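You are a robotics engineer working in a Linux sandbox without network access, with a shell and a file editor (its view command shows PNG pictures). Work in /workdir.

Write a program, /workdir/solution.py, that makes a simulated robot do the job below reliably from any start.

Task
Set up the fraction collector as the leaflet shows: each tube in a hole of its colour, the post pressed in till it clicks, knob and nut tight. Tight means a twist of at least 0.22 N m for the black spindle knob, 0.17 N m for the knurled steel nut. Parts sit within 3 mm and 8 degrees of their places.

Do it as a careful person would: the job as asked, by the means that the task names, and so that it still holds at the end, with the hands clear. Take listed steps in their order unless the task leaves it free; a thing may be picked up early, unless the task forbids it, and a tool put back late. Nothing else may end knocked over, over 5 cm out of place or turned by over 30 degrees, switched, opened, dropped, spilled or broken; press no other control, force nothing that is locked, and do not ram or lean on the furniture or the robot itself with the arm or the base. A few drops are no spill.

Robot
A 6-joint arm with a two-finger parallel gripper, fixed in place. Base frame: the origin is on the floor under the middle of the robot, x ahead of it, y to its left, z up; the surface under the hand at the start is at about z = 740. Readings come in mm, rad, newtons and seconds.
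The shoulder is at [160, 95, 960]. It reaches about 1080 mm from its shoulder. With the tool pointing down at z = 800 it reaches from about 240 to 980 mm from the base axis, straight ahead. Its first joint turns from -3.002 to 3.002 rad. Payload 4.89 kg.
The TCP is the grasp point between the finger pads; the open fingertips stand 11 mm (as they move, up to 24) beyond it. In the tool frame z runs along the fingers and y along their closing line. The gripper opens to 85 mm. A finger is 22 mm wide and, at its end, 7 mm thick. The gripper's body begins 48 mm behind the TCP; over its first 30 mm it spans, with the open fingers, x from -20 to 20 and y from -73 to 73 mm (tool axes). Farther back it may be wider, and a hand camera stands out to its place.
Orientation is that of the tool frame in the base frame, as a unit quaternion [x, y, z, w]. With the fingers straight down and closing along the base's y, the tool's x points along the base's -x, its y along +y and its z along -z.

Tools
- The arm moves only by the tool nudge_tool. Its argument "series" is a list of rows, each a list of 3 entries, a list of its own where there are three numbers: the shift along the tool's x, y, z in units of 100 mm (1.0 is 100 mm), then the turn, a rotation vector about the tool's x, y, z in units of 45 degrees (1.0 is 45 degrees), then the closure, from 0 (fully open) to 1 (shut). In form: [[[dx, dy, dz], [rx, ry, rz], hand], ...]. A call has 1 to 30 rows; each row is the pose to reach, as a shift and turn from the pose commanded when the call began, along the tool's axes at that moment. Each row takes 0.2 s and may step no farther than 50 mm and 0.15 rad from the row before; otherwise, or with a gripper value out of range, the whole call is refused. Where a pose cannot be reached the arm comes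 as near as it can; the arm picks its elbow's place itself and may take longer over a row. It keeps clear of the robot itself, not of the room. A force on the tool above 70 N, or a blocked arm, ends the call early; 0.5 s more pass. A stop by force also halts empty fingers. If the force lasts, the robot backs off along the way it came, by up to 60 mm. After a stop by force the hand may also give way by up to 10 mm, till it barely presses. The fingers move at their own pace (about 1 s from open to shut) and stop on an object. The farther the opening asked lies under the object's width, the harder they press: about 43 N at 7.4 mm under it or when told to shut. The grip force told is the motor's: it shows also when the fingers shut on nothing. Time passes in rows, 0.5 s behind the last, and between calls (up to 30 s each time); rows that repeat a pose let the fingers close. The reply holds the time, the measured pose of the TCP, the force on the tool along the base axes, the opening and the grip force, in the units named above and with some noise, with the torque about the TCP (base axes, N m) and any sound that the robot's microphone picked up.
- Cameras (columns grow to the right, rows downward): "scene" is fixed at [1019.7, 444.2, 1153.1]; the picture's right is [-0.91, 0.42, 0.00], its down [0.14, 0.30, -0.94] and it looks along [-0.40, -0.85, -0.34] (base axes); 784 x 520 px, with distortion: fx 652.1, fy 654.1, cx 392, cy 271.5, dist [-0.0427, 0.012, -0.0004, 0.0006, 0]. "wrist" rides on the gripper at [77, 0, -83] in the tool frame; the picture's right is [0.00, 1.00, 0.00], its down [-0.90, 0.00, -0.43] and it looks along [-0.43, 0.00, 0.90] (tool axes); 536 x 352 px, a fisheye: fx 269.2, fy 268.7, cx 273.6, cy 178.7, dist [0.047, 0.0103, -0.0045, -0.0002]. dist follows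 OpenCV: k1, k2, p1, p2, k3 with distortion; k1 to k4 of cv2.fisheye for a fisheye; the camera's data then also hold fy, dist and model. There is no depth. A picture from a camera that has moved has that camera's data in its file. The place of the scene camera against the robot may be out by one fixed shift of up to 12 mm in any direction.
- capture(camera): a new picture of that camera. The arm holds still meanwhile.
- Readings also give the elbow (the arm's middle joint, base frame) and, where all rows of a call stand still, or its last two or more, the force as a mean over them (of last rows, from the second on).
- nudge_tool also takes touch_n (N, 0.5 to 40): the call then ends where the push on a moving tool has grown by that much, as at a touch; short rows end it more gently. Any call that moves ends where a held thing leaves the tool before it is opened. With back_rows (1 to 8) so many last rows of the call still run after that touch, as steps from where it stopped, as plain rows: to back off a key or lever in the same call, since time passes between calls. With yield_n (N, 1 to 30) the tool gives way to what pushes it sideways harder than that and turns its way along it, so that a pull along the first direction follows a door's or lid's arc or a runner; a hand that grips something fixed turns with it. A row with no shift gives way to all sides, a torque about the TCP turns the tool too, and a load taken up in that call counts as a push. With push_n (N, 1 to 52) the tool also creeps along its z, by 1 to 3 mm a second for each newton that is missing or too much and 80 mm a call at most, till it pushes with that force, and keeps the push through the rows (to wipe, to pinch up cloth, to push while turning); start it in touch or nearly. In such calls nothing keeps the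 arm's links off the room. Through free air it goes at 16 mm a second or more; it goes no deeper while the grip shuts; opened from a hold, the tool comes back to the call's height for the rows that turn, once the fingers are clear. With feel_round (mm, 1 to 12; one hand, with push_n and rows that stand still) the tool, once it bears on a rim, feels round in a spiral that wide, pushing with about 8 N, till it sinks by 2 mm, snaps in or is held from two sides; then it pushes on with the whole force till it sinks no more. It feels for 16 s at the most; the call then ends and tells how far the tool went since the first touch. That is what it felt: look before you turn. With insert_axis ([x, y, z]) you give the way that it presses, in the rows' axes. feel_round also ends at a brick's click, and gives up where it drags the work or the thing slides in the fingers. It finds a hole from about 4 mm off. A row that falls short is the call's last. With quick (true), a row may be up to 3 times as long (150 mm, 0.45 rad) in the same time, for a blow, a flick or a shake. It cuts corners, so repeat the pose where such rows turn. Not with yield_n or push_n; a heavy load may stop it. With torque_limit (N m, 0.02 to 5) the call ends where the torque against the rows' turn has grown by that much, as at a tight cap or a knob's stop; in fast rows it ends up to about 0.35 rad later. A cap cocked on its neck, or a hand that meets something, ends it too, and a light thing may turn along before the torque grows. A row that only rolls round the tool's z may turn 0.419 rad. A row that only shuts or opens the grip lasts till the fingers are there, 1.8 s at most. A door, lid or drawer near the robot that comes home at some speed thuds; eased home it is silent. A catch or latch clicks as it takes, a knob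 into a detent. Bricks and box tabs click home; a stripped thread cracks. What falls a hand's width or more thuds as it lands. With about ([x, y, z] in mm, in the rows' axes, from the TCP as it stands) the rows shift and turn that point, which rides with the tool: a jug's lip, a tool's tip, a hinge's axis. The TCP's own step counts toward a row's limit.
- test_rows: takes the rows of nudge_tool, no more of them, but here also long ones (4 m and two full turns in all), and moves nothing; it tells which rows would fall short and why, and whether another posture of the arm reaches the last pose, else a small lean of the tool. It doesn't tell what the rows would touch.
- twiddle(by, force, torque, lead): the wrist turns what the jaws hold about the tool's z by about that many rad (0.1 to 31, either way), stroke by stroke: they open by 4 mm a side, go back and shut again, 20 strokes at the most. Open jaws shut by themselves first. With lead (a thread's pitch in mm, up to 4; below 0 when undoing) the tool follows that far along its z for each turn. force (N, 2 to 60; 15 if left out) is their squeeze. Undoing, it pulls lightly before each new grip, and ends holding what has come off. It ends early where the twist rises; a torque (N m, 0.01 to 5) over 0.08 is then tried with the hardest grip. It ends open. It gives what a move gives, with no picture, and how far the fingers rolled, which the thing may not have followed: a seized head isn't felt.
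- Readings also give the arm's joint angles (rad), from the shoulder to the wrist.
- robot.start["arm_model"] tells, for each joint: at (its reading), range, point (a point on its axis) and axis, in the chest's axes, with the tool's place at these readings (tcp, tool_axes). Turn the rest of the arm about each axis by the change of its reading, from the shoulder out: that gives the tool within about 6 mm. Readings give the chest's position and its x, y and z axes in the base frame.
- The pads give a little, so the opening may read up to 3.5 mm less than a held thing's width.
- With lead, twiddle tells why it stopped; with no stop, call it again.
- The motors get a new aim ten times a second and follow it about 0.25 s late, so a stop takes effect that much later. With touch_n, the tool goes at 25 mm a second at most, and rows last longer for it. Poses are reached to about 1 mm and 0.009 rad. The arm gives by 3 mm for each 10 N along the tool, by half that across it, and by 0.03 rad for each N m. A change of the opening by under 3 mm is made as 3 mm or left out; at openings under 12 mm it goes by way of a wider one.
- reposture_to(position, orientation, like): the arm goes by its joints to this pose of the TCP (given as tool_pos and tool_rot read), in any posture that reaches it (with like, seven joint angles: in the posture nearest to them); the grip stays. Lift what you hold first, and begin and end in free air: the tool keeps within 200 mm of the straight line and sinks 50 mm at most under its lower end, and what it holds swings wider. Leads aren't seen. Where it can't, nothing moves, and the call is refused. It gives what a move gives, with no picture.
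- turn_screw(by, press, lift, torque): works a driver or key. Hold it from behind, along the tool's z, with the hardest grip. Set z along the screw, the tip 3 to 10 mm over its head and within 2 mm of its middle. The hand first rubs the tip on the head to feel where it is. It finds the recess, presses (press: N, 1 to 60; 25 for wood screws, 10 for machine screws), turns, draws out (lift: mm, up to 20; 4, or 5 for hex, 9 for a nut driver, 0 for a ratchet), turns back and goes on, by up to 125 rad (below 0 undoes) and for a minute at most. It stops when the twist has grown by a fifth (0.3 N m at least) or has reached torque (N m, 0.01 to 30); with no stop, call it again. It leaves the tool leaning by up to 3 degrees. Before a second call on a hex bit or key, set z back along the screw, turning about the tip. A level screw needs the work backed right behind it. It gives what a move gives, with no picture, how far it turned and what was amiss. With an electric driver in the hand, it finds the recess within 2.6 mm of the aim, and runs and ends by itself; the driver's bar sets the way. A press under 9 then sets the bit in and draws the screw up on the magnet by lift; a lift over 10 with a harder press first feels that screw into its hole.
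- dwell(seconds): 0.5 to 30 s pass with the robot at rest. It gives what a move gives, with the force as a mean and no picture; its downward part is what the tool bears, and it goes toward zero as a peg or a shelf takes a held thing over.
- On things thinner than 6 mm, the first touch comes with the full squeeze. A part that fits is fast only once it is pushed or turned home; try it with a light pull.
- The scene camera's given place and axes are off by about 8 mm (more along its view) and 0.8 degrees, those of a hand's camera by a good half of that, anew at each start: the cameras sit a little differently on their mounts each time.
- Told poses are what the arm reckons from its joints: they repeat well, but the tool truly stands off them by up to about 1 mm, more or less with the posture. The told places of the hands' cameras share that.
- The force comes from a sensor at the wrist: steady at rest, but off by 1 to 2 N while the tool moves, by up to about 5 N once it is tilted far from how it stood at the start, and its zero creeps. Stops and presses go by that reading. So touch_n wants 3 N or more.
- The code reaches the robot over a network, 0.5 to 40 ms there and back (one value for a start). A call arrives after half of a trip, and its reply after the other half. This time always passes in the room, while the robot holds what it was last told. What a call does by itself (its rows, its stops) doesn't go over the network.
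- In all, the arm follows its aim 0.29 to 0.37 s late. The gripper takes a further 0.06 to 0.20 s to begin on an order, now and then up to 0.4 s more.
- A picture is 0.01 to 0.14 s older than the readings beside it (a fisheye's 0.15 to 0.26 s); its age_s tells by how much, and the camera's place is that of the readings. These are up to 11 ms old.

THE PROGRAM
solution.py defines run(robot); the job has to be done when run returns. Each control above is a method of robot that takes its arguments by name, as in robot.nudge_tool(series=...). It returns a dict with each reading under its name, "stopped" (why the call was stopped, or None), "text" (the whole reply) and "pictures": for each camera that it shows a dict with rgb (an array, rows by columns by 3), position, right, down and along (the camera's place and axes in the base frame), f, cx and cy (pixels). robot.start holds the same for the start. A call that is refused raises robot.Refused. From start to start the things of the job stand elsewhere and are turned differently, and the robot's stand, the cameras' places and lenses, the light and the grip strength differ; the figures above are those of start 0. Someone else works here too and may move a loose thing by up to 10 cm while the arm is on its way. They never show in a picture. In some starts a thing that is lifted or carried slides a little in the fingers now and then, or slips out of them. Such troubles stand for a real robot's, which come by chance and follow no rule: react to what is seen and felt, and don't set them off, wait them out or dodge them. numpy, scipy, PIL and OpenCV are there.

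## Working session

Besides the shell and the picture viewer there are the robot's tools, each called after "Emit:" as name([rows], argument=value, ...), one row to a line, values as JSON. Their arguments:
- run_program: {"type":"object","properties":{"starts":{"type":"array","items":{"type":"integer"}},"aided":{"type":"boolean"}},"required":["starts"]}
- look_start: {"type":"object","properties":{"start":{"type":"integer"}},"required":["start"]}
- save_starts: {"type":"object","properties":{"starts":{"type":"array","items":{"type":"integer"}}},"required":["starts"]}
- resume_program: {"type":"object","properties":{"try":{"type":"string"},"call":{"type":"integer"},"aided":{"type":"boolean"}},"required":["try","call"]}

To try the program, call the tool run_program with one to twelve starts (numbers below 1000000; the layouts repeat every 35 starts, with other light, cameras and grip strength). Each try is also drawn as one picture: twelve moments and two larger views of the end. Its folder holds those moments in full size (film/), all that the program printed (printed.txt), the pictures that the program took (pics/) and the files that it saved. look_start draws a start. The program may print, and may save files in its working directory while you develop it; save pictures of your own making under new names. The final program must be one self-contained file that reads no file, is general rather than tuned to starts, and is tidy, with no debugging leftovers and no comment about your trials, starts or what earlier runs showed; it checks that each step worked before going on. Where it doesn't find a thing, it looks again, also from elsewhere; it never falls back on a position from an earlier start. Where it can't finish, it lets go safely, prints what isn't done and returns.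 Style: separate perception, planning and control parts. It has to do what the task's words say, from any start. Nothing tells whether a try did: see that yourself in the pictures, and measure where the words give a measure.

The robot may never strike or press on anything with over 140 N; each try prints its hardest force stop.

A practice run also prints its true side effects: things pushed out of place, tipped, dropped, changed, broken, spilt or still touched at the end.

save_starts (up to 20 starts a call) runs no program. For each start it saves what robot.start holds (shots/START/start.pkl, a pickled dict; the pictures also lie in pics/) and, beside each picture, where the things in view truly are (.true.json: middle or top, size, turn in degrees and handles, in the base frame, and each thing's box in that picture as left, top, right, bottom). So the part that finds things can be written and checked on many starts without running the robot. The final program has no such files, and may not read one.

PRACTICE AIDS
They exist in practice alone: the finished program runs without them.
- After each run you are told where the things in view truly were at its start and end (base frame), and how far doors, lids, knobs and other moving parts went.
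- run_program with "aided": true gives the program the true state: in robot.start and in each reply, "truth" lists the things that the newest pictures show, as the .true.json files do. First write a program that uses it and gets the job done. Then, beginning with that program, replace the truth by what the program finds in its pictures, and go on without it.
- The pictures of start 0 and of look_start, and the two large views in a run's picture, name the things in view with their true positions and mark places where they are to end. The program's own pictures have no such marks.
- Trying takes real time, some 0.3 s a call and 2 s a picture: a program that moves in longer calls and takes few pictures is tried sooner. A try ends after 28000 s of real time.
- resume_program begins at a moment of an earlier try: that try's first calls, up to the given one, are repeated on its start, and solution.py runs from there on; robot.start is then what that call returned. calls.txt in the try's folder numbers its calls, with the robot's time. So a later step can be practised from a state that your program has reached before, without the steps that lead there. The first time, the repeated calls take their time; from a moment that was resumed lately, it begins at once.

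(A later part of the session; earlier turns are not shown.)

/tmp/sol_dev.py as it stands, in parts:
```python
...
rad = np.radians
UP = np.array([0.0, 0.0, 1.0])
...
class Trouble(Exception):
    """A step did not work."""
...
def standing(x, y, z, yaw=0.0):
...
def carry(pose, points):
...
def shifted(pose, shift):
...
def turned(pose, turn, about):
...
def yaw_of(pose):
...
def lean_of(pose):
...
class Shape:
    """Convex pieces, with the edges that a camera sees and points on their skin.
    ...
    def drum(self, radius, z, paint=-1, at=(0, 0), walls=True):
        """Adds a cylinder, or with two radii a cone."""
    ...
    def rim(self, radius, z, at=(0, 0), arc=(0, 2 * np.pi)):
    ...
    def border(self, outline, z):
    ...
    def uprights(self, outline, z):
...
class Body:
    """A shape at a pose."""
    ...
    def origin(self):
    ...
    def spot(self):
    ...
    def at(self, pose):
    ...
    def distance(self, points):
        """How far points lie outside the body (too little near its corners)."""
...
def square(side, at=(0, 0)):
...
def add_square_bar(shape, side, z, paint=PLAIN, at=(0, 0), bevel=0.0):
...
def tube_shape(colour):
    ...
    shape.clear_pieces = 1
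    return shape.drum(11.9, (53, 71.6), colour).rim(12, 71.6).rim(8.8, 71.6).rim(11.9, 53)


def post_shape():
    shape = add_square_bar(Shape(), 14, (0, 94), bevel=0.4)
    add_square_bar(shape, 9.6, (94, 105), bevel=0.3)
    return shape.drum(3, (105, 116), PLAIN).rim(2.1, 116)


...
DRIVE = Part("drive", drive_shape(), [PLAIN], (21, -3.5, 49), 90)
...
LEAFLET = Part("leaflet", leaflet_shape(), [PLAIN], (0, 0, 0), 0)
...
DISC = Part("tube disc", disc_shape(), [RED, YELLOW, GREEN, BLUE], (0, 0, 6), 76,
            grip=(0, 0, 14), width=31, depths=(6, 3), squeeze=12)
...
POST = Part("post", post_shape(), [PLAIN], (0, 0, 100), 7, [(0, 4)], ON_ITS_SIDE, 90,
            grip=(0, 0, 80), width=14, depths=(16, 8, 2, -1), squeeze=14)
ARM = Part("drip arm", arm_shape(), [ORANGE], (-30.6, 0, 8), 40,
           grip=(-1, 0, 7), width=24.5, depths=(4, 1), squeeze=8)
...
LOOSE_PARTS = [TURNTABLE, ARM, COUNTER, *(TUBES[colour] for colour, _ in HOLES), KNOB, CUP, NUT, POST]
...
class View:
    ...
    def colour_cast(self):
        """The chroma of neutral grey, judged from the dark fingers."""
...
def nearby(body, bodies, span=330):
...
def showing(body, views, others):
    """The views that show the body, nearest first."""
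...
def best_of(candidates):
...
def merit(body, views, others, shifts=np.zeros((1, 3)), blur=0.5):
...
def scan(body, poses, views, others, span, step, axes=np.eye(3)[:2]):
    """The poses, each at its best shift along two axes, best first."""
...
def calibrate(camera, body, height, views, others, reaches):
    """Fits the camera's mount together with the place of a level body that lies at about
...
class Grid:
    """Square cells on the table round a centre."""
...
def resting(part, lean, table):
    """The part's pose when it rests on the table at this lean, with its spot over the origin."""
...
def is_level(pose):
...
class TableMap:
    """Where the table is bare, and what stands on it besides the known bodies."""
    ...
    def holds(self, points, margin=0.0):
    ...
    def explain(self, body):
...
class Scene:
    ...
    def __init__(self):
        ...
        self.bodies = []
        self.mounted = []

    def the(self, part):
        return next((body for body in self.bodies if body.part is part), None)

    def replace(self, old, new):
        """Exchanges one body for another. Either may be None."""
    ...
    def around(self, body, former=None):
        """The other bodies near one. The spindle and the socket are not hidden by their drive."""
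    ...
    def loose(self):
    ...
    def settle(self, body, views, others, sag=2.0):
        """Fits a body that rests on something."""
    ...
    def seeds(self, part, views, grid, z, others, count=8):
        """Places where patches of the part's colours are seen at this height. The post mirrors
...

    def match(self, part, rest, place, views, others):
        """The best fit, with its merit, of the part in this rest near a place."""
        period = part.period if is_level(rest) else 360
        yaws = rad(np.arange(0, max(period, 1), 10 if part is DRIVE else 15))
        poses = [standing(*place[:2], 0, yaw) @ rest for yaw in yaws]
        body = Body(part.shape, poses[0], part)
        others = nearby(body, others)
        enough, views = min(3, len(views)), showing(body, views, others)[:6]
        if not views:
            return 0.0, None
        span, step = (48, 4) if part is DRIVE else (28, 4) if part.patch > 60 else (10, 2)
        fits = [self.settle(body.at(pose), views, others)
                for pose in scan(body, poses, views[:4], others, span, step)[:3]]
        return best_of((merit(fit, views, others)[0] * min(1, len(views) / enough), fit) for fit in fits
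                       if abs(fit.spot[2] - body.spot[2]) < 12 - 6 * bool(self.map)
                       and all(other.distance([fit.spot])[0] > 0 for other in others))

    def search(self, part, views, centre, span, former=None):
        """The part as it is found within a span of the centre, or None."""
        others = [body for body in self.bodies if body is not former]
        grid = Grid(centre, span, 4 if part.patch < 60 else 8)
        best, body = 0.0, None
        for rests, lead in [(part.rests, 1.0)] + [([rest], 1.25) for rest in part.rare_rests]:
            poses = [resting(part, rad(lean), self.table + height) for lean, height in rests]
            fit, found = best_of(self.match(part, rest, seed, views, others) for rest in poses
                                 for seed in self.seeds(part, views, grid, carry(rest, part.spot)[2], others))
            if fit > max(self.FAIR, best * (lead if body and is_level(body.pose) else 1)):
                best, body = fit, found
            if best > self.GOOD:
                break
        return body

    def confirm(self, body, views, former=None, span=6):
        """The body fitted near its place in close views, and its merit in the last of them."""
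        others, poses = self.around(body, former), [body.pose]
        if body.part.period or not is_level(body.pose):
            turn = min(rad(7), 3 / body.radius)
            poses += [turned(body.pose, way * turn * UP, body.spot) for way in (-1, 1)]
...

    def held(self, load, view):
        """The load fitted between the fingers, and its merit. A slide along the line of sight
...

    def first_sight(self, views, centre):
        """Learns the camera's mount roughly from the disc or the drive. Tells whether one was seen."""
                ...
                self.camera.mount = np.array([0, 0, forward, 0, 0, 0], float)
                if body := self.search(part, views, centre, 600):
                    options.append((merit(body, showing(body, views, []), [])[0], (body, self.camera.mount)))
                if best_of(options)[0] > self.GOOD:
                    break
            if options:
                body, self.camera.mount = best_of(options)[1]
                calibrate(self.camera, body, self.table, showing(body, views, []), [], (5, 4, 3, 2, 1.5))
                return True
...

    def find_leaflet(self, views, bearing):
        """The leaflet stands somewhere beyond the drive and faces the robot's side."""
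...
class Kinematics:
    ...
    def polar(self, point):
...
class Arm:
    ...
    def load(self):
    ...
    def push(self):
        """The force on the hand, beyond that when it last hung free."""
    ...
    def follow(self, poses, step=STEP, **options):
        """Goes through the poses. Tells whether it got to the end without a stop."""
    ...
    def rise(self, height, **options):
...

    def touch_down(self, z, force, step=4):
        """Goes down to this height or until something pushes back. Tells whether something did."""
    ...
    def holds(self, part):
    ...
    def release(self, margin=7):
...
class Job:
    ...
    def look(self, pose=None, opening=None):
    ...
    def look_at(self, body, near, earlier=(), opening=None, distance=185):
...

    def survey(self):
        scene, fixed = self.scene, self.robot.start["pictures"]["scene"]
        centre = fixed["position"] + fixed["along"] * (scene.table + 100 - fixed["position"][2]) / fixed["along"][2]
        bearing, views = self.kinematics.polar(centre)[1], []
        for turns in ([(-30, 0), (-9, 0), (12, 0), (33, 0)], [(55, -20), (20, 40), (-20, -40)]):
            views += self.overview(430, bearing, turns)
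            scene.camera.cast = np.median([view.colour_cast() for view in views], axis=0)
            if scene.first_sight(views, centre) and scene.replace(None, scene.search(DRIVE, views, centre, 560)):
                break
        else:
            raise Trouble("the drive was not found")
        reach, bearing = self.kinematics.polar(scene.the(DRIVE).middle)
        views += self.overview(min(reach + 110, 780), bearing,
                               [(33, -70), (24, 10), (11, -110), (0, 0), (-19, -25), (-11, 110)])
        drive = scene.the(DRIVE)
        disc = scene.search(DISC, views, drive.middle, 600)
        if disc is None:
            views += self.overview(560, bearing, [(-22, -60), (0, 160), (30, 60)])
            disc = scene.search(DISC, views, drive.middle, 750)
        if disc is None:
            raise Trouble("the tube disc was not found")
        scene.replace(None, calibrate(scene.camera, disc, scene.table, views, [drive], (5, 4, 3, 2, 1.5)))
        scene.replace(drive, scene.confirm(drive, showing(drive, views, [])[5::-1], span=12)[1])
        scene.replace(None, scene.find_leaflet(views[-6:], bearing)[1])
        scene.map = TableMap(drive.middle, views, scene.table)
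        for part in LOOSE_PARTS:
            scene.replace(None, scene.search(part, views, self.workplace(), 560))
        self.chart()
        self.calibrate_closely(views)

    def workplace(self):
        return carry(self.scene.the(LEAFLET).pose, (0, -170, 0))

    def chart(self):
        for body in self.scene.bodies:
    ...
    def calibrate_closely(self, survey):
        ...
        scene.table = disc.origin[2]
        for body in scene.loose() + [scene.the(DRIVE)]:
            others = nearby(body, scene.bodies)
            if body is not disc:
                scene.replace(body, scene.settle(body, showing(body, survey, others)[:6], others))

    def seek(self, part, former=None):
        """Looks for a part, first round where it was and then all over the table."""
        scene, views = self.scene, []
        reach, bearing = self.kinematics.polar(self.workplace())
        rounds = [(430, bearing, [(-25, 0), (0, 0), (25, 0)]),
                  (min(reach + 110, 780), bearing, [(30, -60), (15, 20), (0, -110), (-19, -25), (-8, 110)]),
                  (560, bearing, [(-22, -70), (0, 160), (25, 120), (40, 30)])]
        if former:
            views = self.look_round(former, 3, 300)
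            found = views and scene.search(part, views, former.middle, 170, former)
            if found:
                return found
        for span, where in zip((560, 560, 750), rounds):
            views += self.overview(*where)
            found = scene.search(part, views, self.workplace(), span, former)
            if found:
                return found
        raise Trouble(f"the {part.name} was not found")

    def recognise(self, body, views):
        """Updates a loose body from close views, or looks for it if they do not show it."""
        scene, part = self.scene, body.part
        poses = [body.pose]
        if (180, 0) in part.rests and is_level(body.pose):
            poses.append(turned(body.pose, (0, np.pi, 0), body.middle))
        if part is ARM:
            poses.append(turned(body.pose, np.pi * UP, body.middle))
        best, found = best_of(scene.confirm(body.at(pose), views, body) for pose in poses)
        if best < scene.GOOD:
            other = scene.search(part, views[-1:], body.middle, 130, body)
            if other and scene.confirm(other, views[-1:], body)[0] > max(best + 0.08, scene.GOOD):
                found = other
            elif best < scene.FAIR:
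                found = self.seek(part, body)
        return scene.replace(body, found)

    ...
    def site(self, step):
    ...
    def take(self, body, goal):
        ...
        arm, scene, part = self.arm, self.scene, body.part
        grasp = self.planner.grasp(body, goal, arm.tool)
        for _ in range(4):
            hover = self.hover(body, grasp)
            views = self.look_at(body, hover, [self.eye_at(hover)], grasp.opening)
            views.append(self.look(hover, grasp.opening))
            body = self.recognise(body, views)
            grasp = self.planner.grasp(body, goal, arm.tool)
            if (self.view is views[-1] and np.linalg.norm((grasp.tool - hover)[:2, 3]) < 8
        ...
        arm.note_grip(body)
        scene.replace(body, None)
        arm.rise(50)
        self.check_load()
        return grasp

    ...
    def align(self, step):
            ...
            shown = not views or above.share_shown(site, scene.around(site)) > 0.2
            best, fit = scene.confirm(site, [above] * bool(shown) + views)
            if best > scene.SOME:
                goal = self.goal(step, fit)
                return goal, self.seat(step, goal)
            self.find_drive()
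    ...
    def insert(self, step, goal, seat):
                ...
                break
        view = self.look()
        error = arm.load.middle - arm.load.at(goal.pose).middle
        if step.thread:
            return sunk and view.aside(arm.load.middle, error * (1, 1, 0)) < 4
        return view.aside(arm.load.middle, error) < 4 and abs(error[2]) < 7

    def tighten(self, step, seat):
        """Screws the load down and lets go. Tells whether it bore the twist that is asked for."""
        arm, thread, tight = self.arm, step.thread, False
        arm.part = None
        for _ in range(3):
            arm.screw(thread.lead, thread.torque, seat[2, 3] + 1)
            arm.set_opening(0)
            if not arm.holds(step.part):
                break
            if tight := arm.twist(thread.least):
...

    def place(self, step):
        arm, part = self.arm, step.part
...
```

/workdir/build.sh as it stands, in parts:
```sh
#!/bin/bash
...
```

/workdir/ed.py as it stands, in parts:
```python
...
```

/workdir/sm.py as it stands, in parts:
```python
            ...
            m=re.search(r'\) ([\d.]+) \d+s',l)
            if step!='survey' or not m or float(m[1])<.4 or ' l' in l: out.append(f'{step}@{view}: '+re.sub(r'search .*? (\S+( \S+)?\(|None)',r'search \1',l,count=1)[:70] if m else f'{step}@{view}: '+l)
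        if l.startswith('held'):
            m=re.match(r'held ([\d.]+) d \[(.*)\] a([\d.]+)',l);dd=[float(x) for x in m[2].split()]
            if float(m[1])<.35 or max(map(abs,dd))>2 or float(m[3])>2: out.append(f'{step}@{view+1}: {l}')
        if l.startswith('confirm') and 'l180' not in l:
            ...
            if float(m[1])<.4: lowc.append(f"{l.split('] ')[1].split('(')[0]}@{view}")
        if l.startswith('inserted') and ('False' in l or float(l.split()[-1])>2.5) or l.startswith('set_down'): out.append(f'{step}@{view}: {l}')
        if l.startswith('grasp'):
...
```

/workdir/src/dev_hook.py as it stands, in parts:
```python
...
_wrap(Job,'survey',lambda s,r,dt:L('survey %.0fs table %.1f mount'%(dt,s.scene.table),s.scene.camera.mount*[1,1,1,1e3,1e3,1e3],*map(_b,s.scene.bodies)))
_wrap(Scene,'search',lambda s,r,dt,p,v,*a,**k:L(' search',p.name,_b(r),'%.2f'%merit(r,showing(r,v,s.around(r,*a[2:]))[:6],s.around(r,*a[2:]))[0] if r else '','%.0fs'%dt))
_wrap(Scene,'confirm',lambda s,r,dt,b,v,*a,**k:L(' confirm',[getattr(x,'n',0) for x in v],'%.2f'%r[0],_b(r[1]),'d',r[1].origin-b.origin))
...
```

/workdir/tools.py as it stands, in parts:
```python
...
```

View /workdir/pics/a.png

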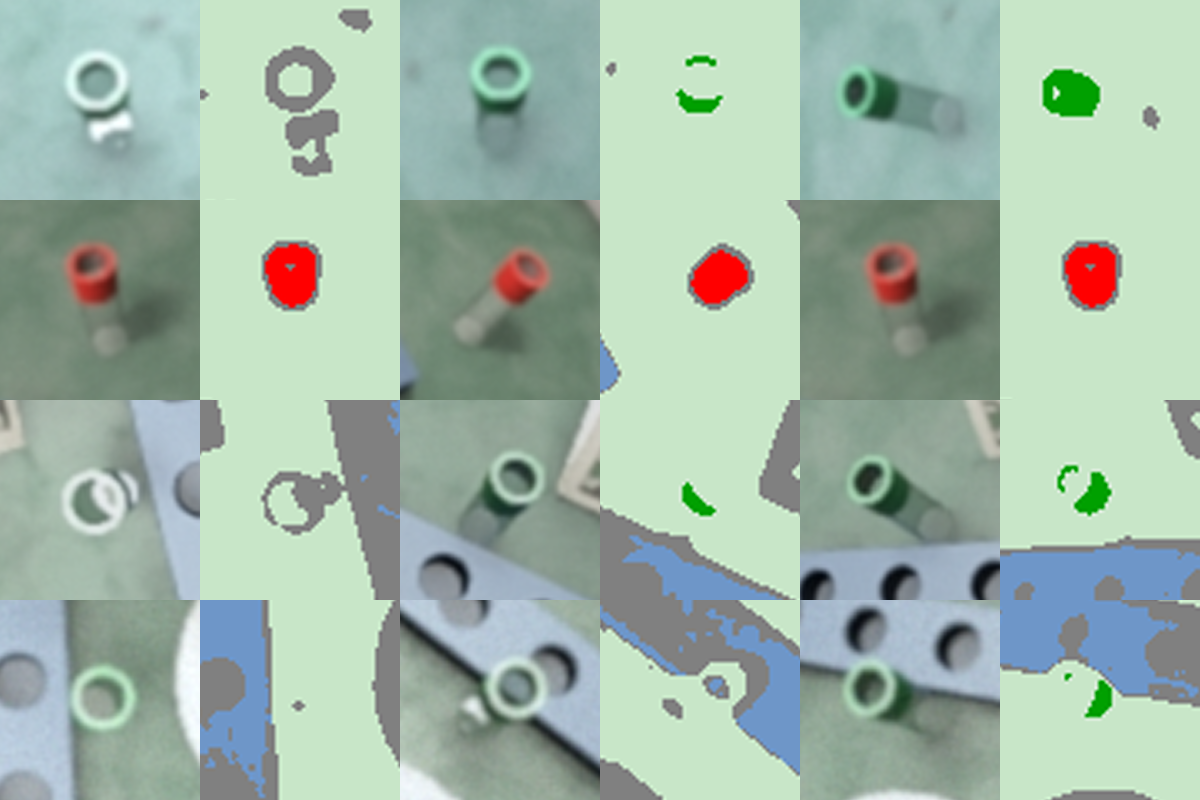

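```bash
cd /workdir && python - <<'E'
from ed import *
sub(P,'''    return shape.drum(11.9, (53, 71.6), colour).rim(12, 71.6).rim(8.8, 71.6).rim(11.9, 53)
''','''    shape.drum(11.9, (53, 71.6), colour).rim(12, 71.6).rim(8.8, 71.6).rim(11.9, 53)
    glossy_top = shape.normals[:, 2] > 0.5
    shape.paint[glossy_top] = -1
    return shape
''')
sub(P,'''    shape = add_square_bar(Shape(), 14, (0, 94), bevel=0.4)
''','''    shape = add_square_bar(Shape(), 14, (0, 94), bevel=0.4).uprights(square(13.6), (24, 92)).border(square(13), 0)
''')
between(S,'    def match(self','    def confirm(self','''    def match(self, part, rest, place, views, others):
        """The best fit, with its merit, of the part in this rest near a place."""
        period = part.period if is_level(rest) else 360
        yaws = rad(np.arange(0, max(period, 1), 10 if part is DRIVE else 15))
        poses = [standing(*place[:2], 0, yaw) @ rest for yaw in yaws]
        body = Body(part.shape, poses[0], part)
        others = nearby(body, others)
        enough, views = min(3, len(views)), showing(body, views, others)[:6]
        if not views:
            return 0.0, None
        span, step = (48, 4) if part is DRIVE else (28, 4) if part.patch > 60 else (10, 2)
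        fits = [self.settle(body.at(pose), views, others)
                for pose in scan(body, poses, views[:4], others, span, step)[:3]]
        return best_of((merit(fit, views, others)[0] * np.sqrt(min(1, len(views) / enough)) * self.trust(fit), fit)
                       for fit in fits if abs(fit.spot[2] - body.spot[2]) < 12 - 6 * bool(self.map)
                       and all(other.distance([fit.spot])[0] > 0 for other in others))

    def trust(self, body):
        """Less than 1 where a close look has not shown this part."""
        return 0.7 ** sum(other.part is body.part and np.linalg.norm(other.middle - body.middle) < 25
                          for other in self.refuted)

    def search(self, part, views, centre, span, former=None, least=FAIR):
        """The part as it is found within a span of the centre, or None; with its merit."""
        others = [body for body in self.bodies if body is not former]
        grid = Grid(centre, span, 4 if part.patch < 60 else 8)
        found = []
        for rests, weight in [(part.rests, 1.0)] + [([rest], 0.75) for rest in part.rare_rests]:
            for rest in (resting(part, rad(lean), self.table + height) for lean, height in rests):
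                for seed in self.seeds(part, views, grid, carry(rest, part.spot)[2], others):
                    fit, body = self.match(part, rest, seed, views, others)
                    found.append((fit * weight, body))
            if best_of(found)[0] > self.GOOD * weight:
                break
        return best_of(item for item in found if item[0] > least)

''')
sub(S,'''        self.mounted = []

''','''        self.mounted = []
        self.refuted = []

''')
sub(S,'''                if body := self.search(part, views, centre, 600):
                    options.append((merit(body, showing(body, views, []), [])[0], (body, self.camera.mount)))
                if best_of(options)[0] > self.GOOD:
                    break
            if options:
                body, self.camera.mount = best_of(options)[1]
''','''                best, body = self.search(part, views, centre, 600)
                options.append((best, (body, self.camera.mount)))
                if best > self.GOOD:
                    break
            body, self.camera.mount = best_of(options)[1]
            if body:
''')
between(S,'    def confirm(self','    def held(self','''    def confirm(self, body, views, former=None, span=6, sag=2.0):
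        """The body fitted near its place in close views, and its merit in the last of them."""
        others, poses = self.around(body, former), [body.pose]
        if body.part.period or not is_level(body.pose):
            turn = min(rad(7), 2.5 / body.radius)
            poses += [turned(body.pose, way * turn * UP, body.spot) for way in (-1, 1, -2, 2, -3, 3)
                      if abs(way * turn) < rad(8)]
        fit = self.settle(body.at(scan(body, poses, views, others, span, 1.2)[0]), views, others, sag)
        return min(merit(fit, shown, others)[0] for shown in (views, views[-1:])), fit

''')
between(J,'    def survey(self):','    def workplace','''    def survey(self):
        scene, fixed = self.scene, self.robot.start["pictures"]["scene"]
        centre = fixed["position"] + fixed["along"] * (scene.table + 100 - fixed["position"][2]) / fixed["along"][2]
        bearing, views, drive = self.kinematics.polar(centre)[1], [], None
        for reach, turns in ((430, [(-30, 0), (-9, 0), (12, 0), (33, 0)]), (430, [(55, -20), (20, 40), (-20, -40)]),
                             (600, [(-15, -60), (0, 120), (15, 60)])):
            views += self.overview(reach, bearing, turns)
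            scene.camera.cast = np.median([view.colour_cast() for view in views], axis=0)
            if drive := scene.first_sight(views, centre) and scene.search(DRIVE, views, centre, 560)[1]:
                break
        else:
            raise Trouble("the drive was not found")
        scene.replace(None, drive)
        reach, bearing = self.kinematics.polar(drive.middle)
        views += self.overview(min(reach + 110, 780), bearing,
                               [(33, -70), (24, 10), (11, -110), (0, 0), (-19, -25), (-11, 110)])
        disc = scene.search(DISC, views, drive.middle, 600)[1]
        if disc is None:
            views += self.overview(560, bearing, [(-22, -60), (0, 160), (30, 60)])
            disc = scene.search(DISC, views, drive.middle, 750)[1]
        if disc is None:
            raise Trouble("the tube disc was not found")
        scene.replace(None, calibrate(scene.camera, disc, scene.table, views, [drive], (5, 4, 3, 2, 1.5)))
        scene.replace(drive, scene.confirm(drive, showing(drive, views, [])[5::-1], span=12)[1])
        scene.replace(None, scene.find_leaflet(views[-6:], bearing)[1])
        scene.map = TableMap(drive.middle, views, scene.table)
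        for part in LOOSE_PARTS:
            scene.replace(None, scene.search(part, views, self.workplace(), 560, least=scene.SOME)[1])
        self.chart()
        self.calibrate_closely(views)
        self.clear_up_doubts(views)
        self.chart()

''')
between(J,'        for body in scene.loose() + [scene.the(DRIVE)]:','    def recognise','''        for body in scene.loose() + [scene.the(DRIVE)]:
            others = scene.around(body)
            if body.part is DRIVE:
                body = scene.replace(body, body.at(shifted(body.pose, (scene.table - body.origin[2]) * UP)))
            if body is not disc:
                scene.replace(body, scene.settle(body, showing(body, survey, others)[:6], others,
                                                 0.01 if body.part is DRIVE else 2.0))

    def clear_up_doubts(self, survey):
        """Looks closely at the parts that were not seen well, and for those not seen at all."""
        scene, missing, doubtful = self.scene, [DISC] + LOOSE_PARTS, []
        for body in scene.loose():
            missing.remove(body.part)
            others = scene.around(body)
            if body.part is not DISC and merit(body, showing(body, survey, others)[:6], others)[0] < scene.GOOD:
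                doubtful.append((body.part, body))
        for part, body in doubtful + [(part, None) for part in missing]:
            try:
                self.make_sure(body or scene.replace(None, self.seek(part)))
            except Trouble as trouble:
                print(f"Left for later: {trouble}.")

    def make_sure(self, body):
        """Looks at a body from nearby until it is seen twice in one place."""
        for _ in range(3):
            views, place = self.look_round(body, 2, 215), body.middle
            body = self.recognise(body, views) if views else body
            if np.linalg.norm(body.middle - place) < 15:
                break
        return body

    def seek(self, part, former=None):
        """Looks for a part, first round where it was and then all over the table."""
        scene, views = self.scene, []
        reach, bearing = self.kinematics.polar(self.workplace())
        rounds = [(min(reach + 110, 780), bearing, [(30, -60), (15, 20), (0, -110), (-19, -25), (-8, 110), (-26, 0)]),
                  (430, bearing, [(-25, 0), (0, 0), (25, 0)]),
                  (560, bearing, [(-22, -70), (0, 160), (25, 120), (40, 30)])]
        if former:
            views = self.look_round(former, 3, 300)
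            if found := views and scene.search(part, views, former.middle, 170, former)[1]:
                return found
        for span, least, where in zip((560, 560, 750), (scene.FAIR, scene.SOME, scene.SOME), rounds):
            views += self.overview(*where)
            if found := scene.search(part, views, self.workplace(), span, former, least)[1]:
                return found
        raise Trouble(f"the {part.name} was not found")

''')
sub(J,'''            other = scene.search(part, views[-1:], body.middle, 130, body)
''','''            other = scene.search(part, views[-1:], body.middle, 130, body)[1]
''')
sub(J,'''                found = self.seek(part, body)
''','''                scene.refuted.append(body)
                found = self.seek(part, body)
''')
sub(J,'''        grasp = self.planner.grasp(body, goal, arm.tool)
        for _ in range(4):
''','''        try:
            grasp = self.planner.grasp(body, goal, arm.tool)
        except Trouble:
            body = self.make_sure(body)
            grasp = self.planner.grasp(body, goal, arm.tool)
        for _ in range(4):
''')
sub(J,'''        scene.replace(body, None)
        arm.rise(50)
        self.check_load()
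''','''        if not arm.lift(50):
            arm.release()
            raise Trouble(f"the {part.name} is stuck")
        scene.replace(body, None)
        self.check_load()
''')
sub(C,'''    def touch_down(self''','''    def lift(self, height):
        """Rises with a load. If the load is held back, goes down again and tells so."""
        start = self.tool
        self.rise(height, touch_n=12)
        stuck = self.push[2] < -8 and self.holds(self.part)
        if stuck:
            self.follow([start], step=4)
        return not stuck

    def touch_down(self''')
sub(J,'''            best, fit = scene.confirm(site, [above] * bool(shown) + views)
            if best > scene.SOME:
                goal = self.goal(step, fit)
''','''            best, fit = scene.confirm(site, [above] * bool(shown) + views, sag=0.3)
            if best > scene.SOME:
                goal = self.goal(step, fit.at(shifted(fit.pose, (site.origin[2] - fit.origin[2]) * UP)))
''')
between(J,'        view = self.look()\n        best, fit = scene.confirm(body, [view], span=4)','    def place(self','''        view = self.look()
        best, fit = scene.confirm(body, [view], span=4, sag=0.3)
        if best < scene.FAIR or np.linalg.norm(fit.middle - body.middle) > 3:
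            scene.replace(None, body)
            best, fit = scene.confirm(body, [view] + self.look_at(body, arm.tool, [view.eye]), span=8)
            scene.replace(body, fit if best > scene.SOME else body)
            error = fit.middle - body.middle
            if best < scene.SOME or np.linalg.norm(error[:2]) > 4 or abs(error[2]) > 3.5:
                raise Trouble(f"the {body.part.name} is not seen in its place")
            scene.replace(fit, None)
        if body.part in (DISC, ARM):
            body = body.at(standing(*body.origin, yaw_of(fit.pose)))
        scene.mounted.append(scene.replace(None, body))

''')
sub(H,"""_wrap(Scene,'search',lambda s,r,dt,p,v,*a,**k:L(' search',p.name,_b(r),'%.2f'%merit(r,showing(r,v,s.around(r,*a[2:]))[:6],s.around(r,*a[2:]))[0] if r else '','%.0fs'%dt))""","""_wrap(Scene,'search',lambda s,r,dt,p,v,*a,**k:L(' search',p.name,_b(r[1]),'%.2f'%r[0] if r[1] else '','%.0fs'%dt))""")
E
cat > t21.py <<'E'
from dv import *
from t4b import err
for r in sys.argv[1:]:
    s=int(r.split('start')[1])%35;v,sc=lv(r,11);V=[lv(r,n,sc)[0] for n in range(1,11)];t=time.time()
    sc.bodies=[b for b in sc.bodies if b.part in (DRIVE,DISC,LEAFLET)];sc.map=TableMap(sc.the(DRIVE).middle,V,740);out=[]
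    for b in sc.bodies: sc.map.explain(b)
    for part in LOOSE_PARTS:
        m,b=sc.search(part,V,carry(sc.the(LEAFLET).pose,(0,-170,0)),560,least=sc.SOME);sc.replace(None,b)
        if m<.47 or err(b,s)>5 or part is POST: out.append('%s %.2f e%.0f%s'%(part.name,m,err(b,s) if b else -1,'' if not b or lean_of(b.pose)<.1 else '@%d'%np.degrees(lean_of(b.pose))))
    print(r,'; '.join(out),round(time.time()-t),flush=True)
E
head -5 t4.py | grep -v "^for" > t4b.py; export OMP_NUM_THREADS=1; (python t21.py 019_start{6,8,10,11,12,13,14} 018_start{1,2} > /tmp/a.txt 2>&1 & python t21.py 019_start{5,16,31} 018_start{3,4,9,18,26} 017_start7 > /tmp/b.txt 2>&1; wait); cat /tmp/a.txt /tmp/b.txt
```

```text
019_start6 drip arm 0.46 e2; blue tube 0.42 e1; green tube 0.41 e2; green tube 0.35 e1; post 0.39 e0 21
019_start8 blue tube 0.46 e1; blue tube 0.43 e2; green tube 0.40 e1; post 0.48 e1 14
019_start10 green tube 0.42 e1; post 0.47 e1 11
019_start11 post 0.52 e3 9
019_start12 red tube 0.39 e2; green tube 0.44 e1; post 0.43 e0 17
019_start13 post 0.46 e0 10
019_start14 post 0.51 e1 9
018_start1 post 0.50 e1 9
018_start2 blue tube 0.45 e1; red tube 0.41 e1; green tube 0.45 e2; green tube 0.42 e1; post 0.45 e1 21
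019_start5 green tube 0.47 e1; post 0.48 e1 10
019_start16 blue tube 0.45 e3; blue tube 0.43 e3; red tube 0.47 e2; green tube 0.47 e3; green tube 0.46 e3; post 0.48 e2 14
019_start31 red tube 0.47 e3; red tube 0.42 e2; green tube 0.44 e2; green tube 0.42 e3; green tube 0.31 e1; post 0.46 e1 30
018_start3 drip arm 0.44 e2; blue tube 0.45 e1; green tube 0.47 e1; green tube 0.47 e2; green tube 0.45 e0; post 0.46 e1 8
018_start4 post 0.50 e3 8
018_start9 post 0.44 e2 12
018_start18 post 0.46 e2 9
018_start26 blue tube 0.36 e1@90; post 0.51 e1 11
017_start7 yellow tube 0.29 e1@48; blue tube 0.46 e1; red tube 0.40 e1; green tube 0.40 e1; post 0.49 e1 17
```

```bash
cd /workdir && python - <<'E'
from ed import *
between(C,'        start = self.tool\n        self.rise(height, touch_n=12)','    def touch_down','''        start = self.tool
        if self.rise(height, touch_n=14) or not self.holds(self.part):
            return True
        self.follow([start], step=4)
        return False

''')
E
sed -i "s/if l.startswith('inserted') and ('False' in l or float(l.split()\[-1\])>2.5)/if l.startswith('inserted') and ('False' in l or float(l.split()[-1])>2.5 and step not in ('knob','nut'))/; s/float(m\[1\])<.4 or ' l' in l/float(m[1])<.33 or ' l' in l/; s/max(map(abs,dd))>2 or float(m\[3\])>2/max(map(abs,dd))>2.9 or float(m[3])>4.5/" sm.py; ./build.sh dev
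```

```text
1898 solution.py
```

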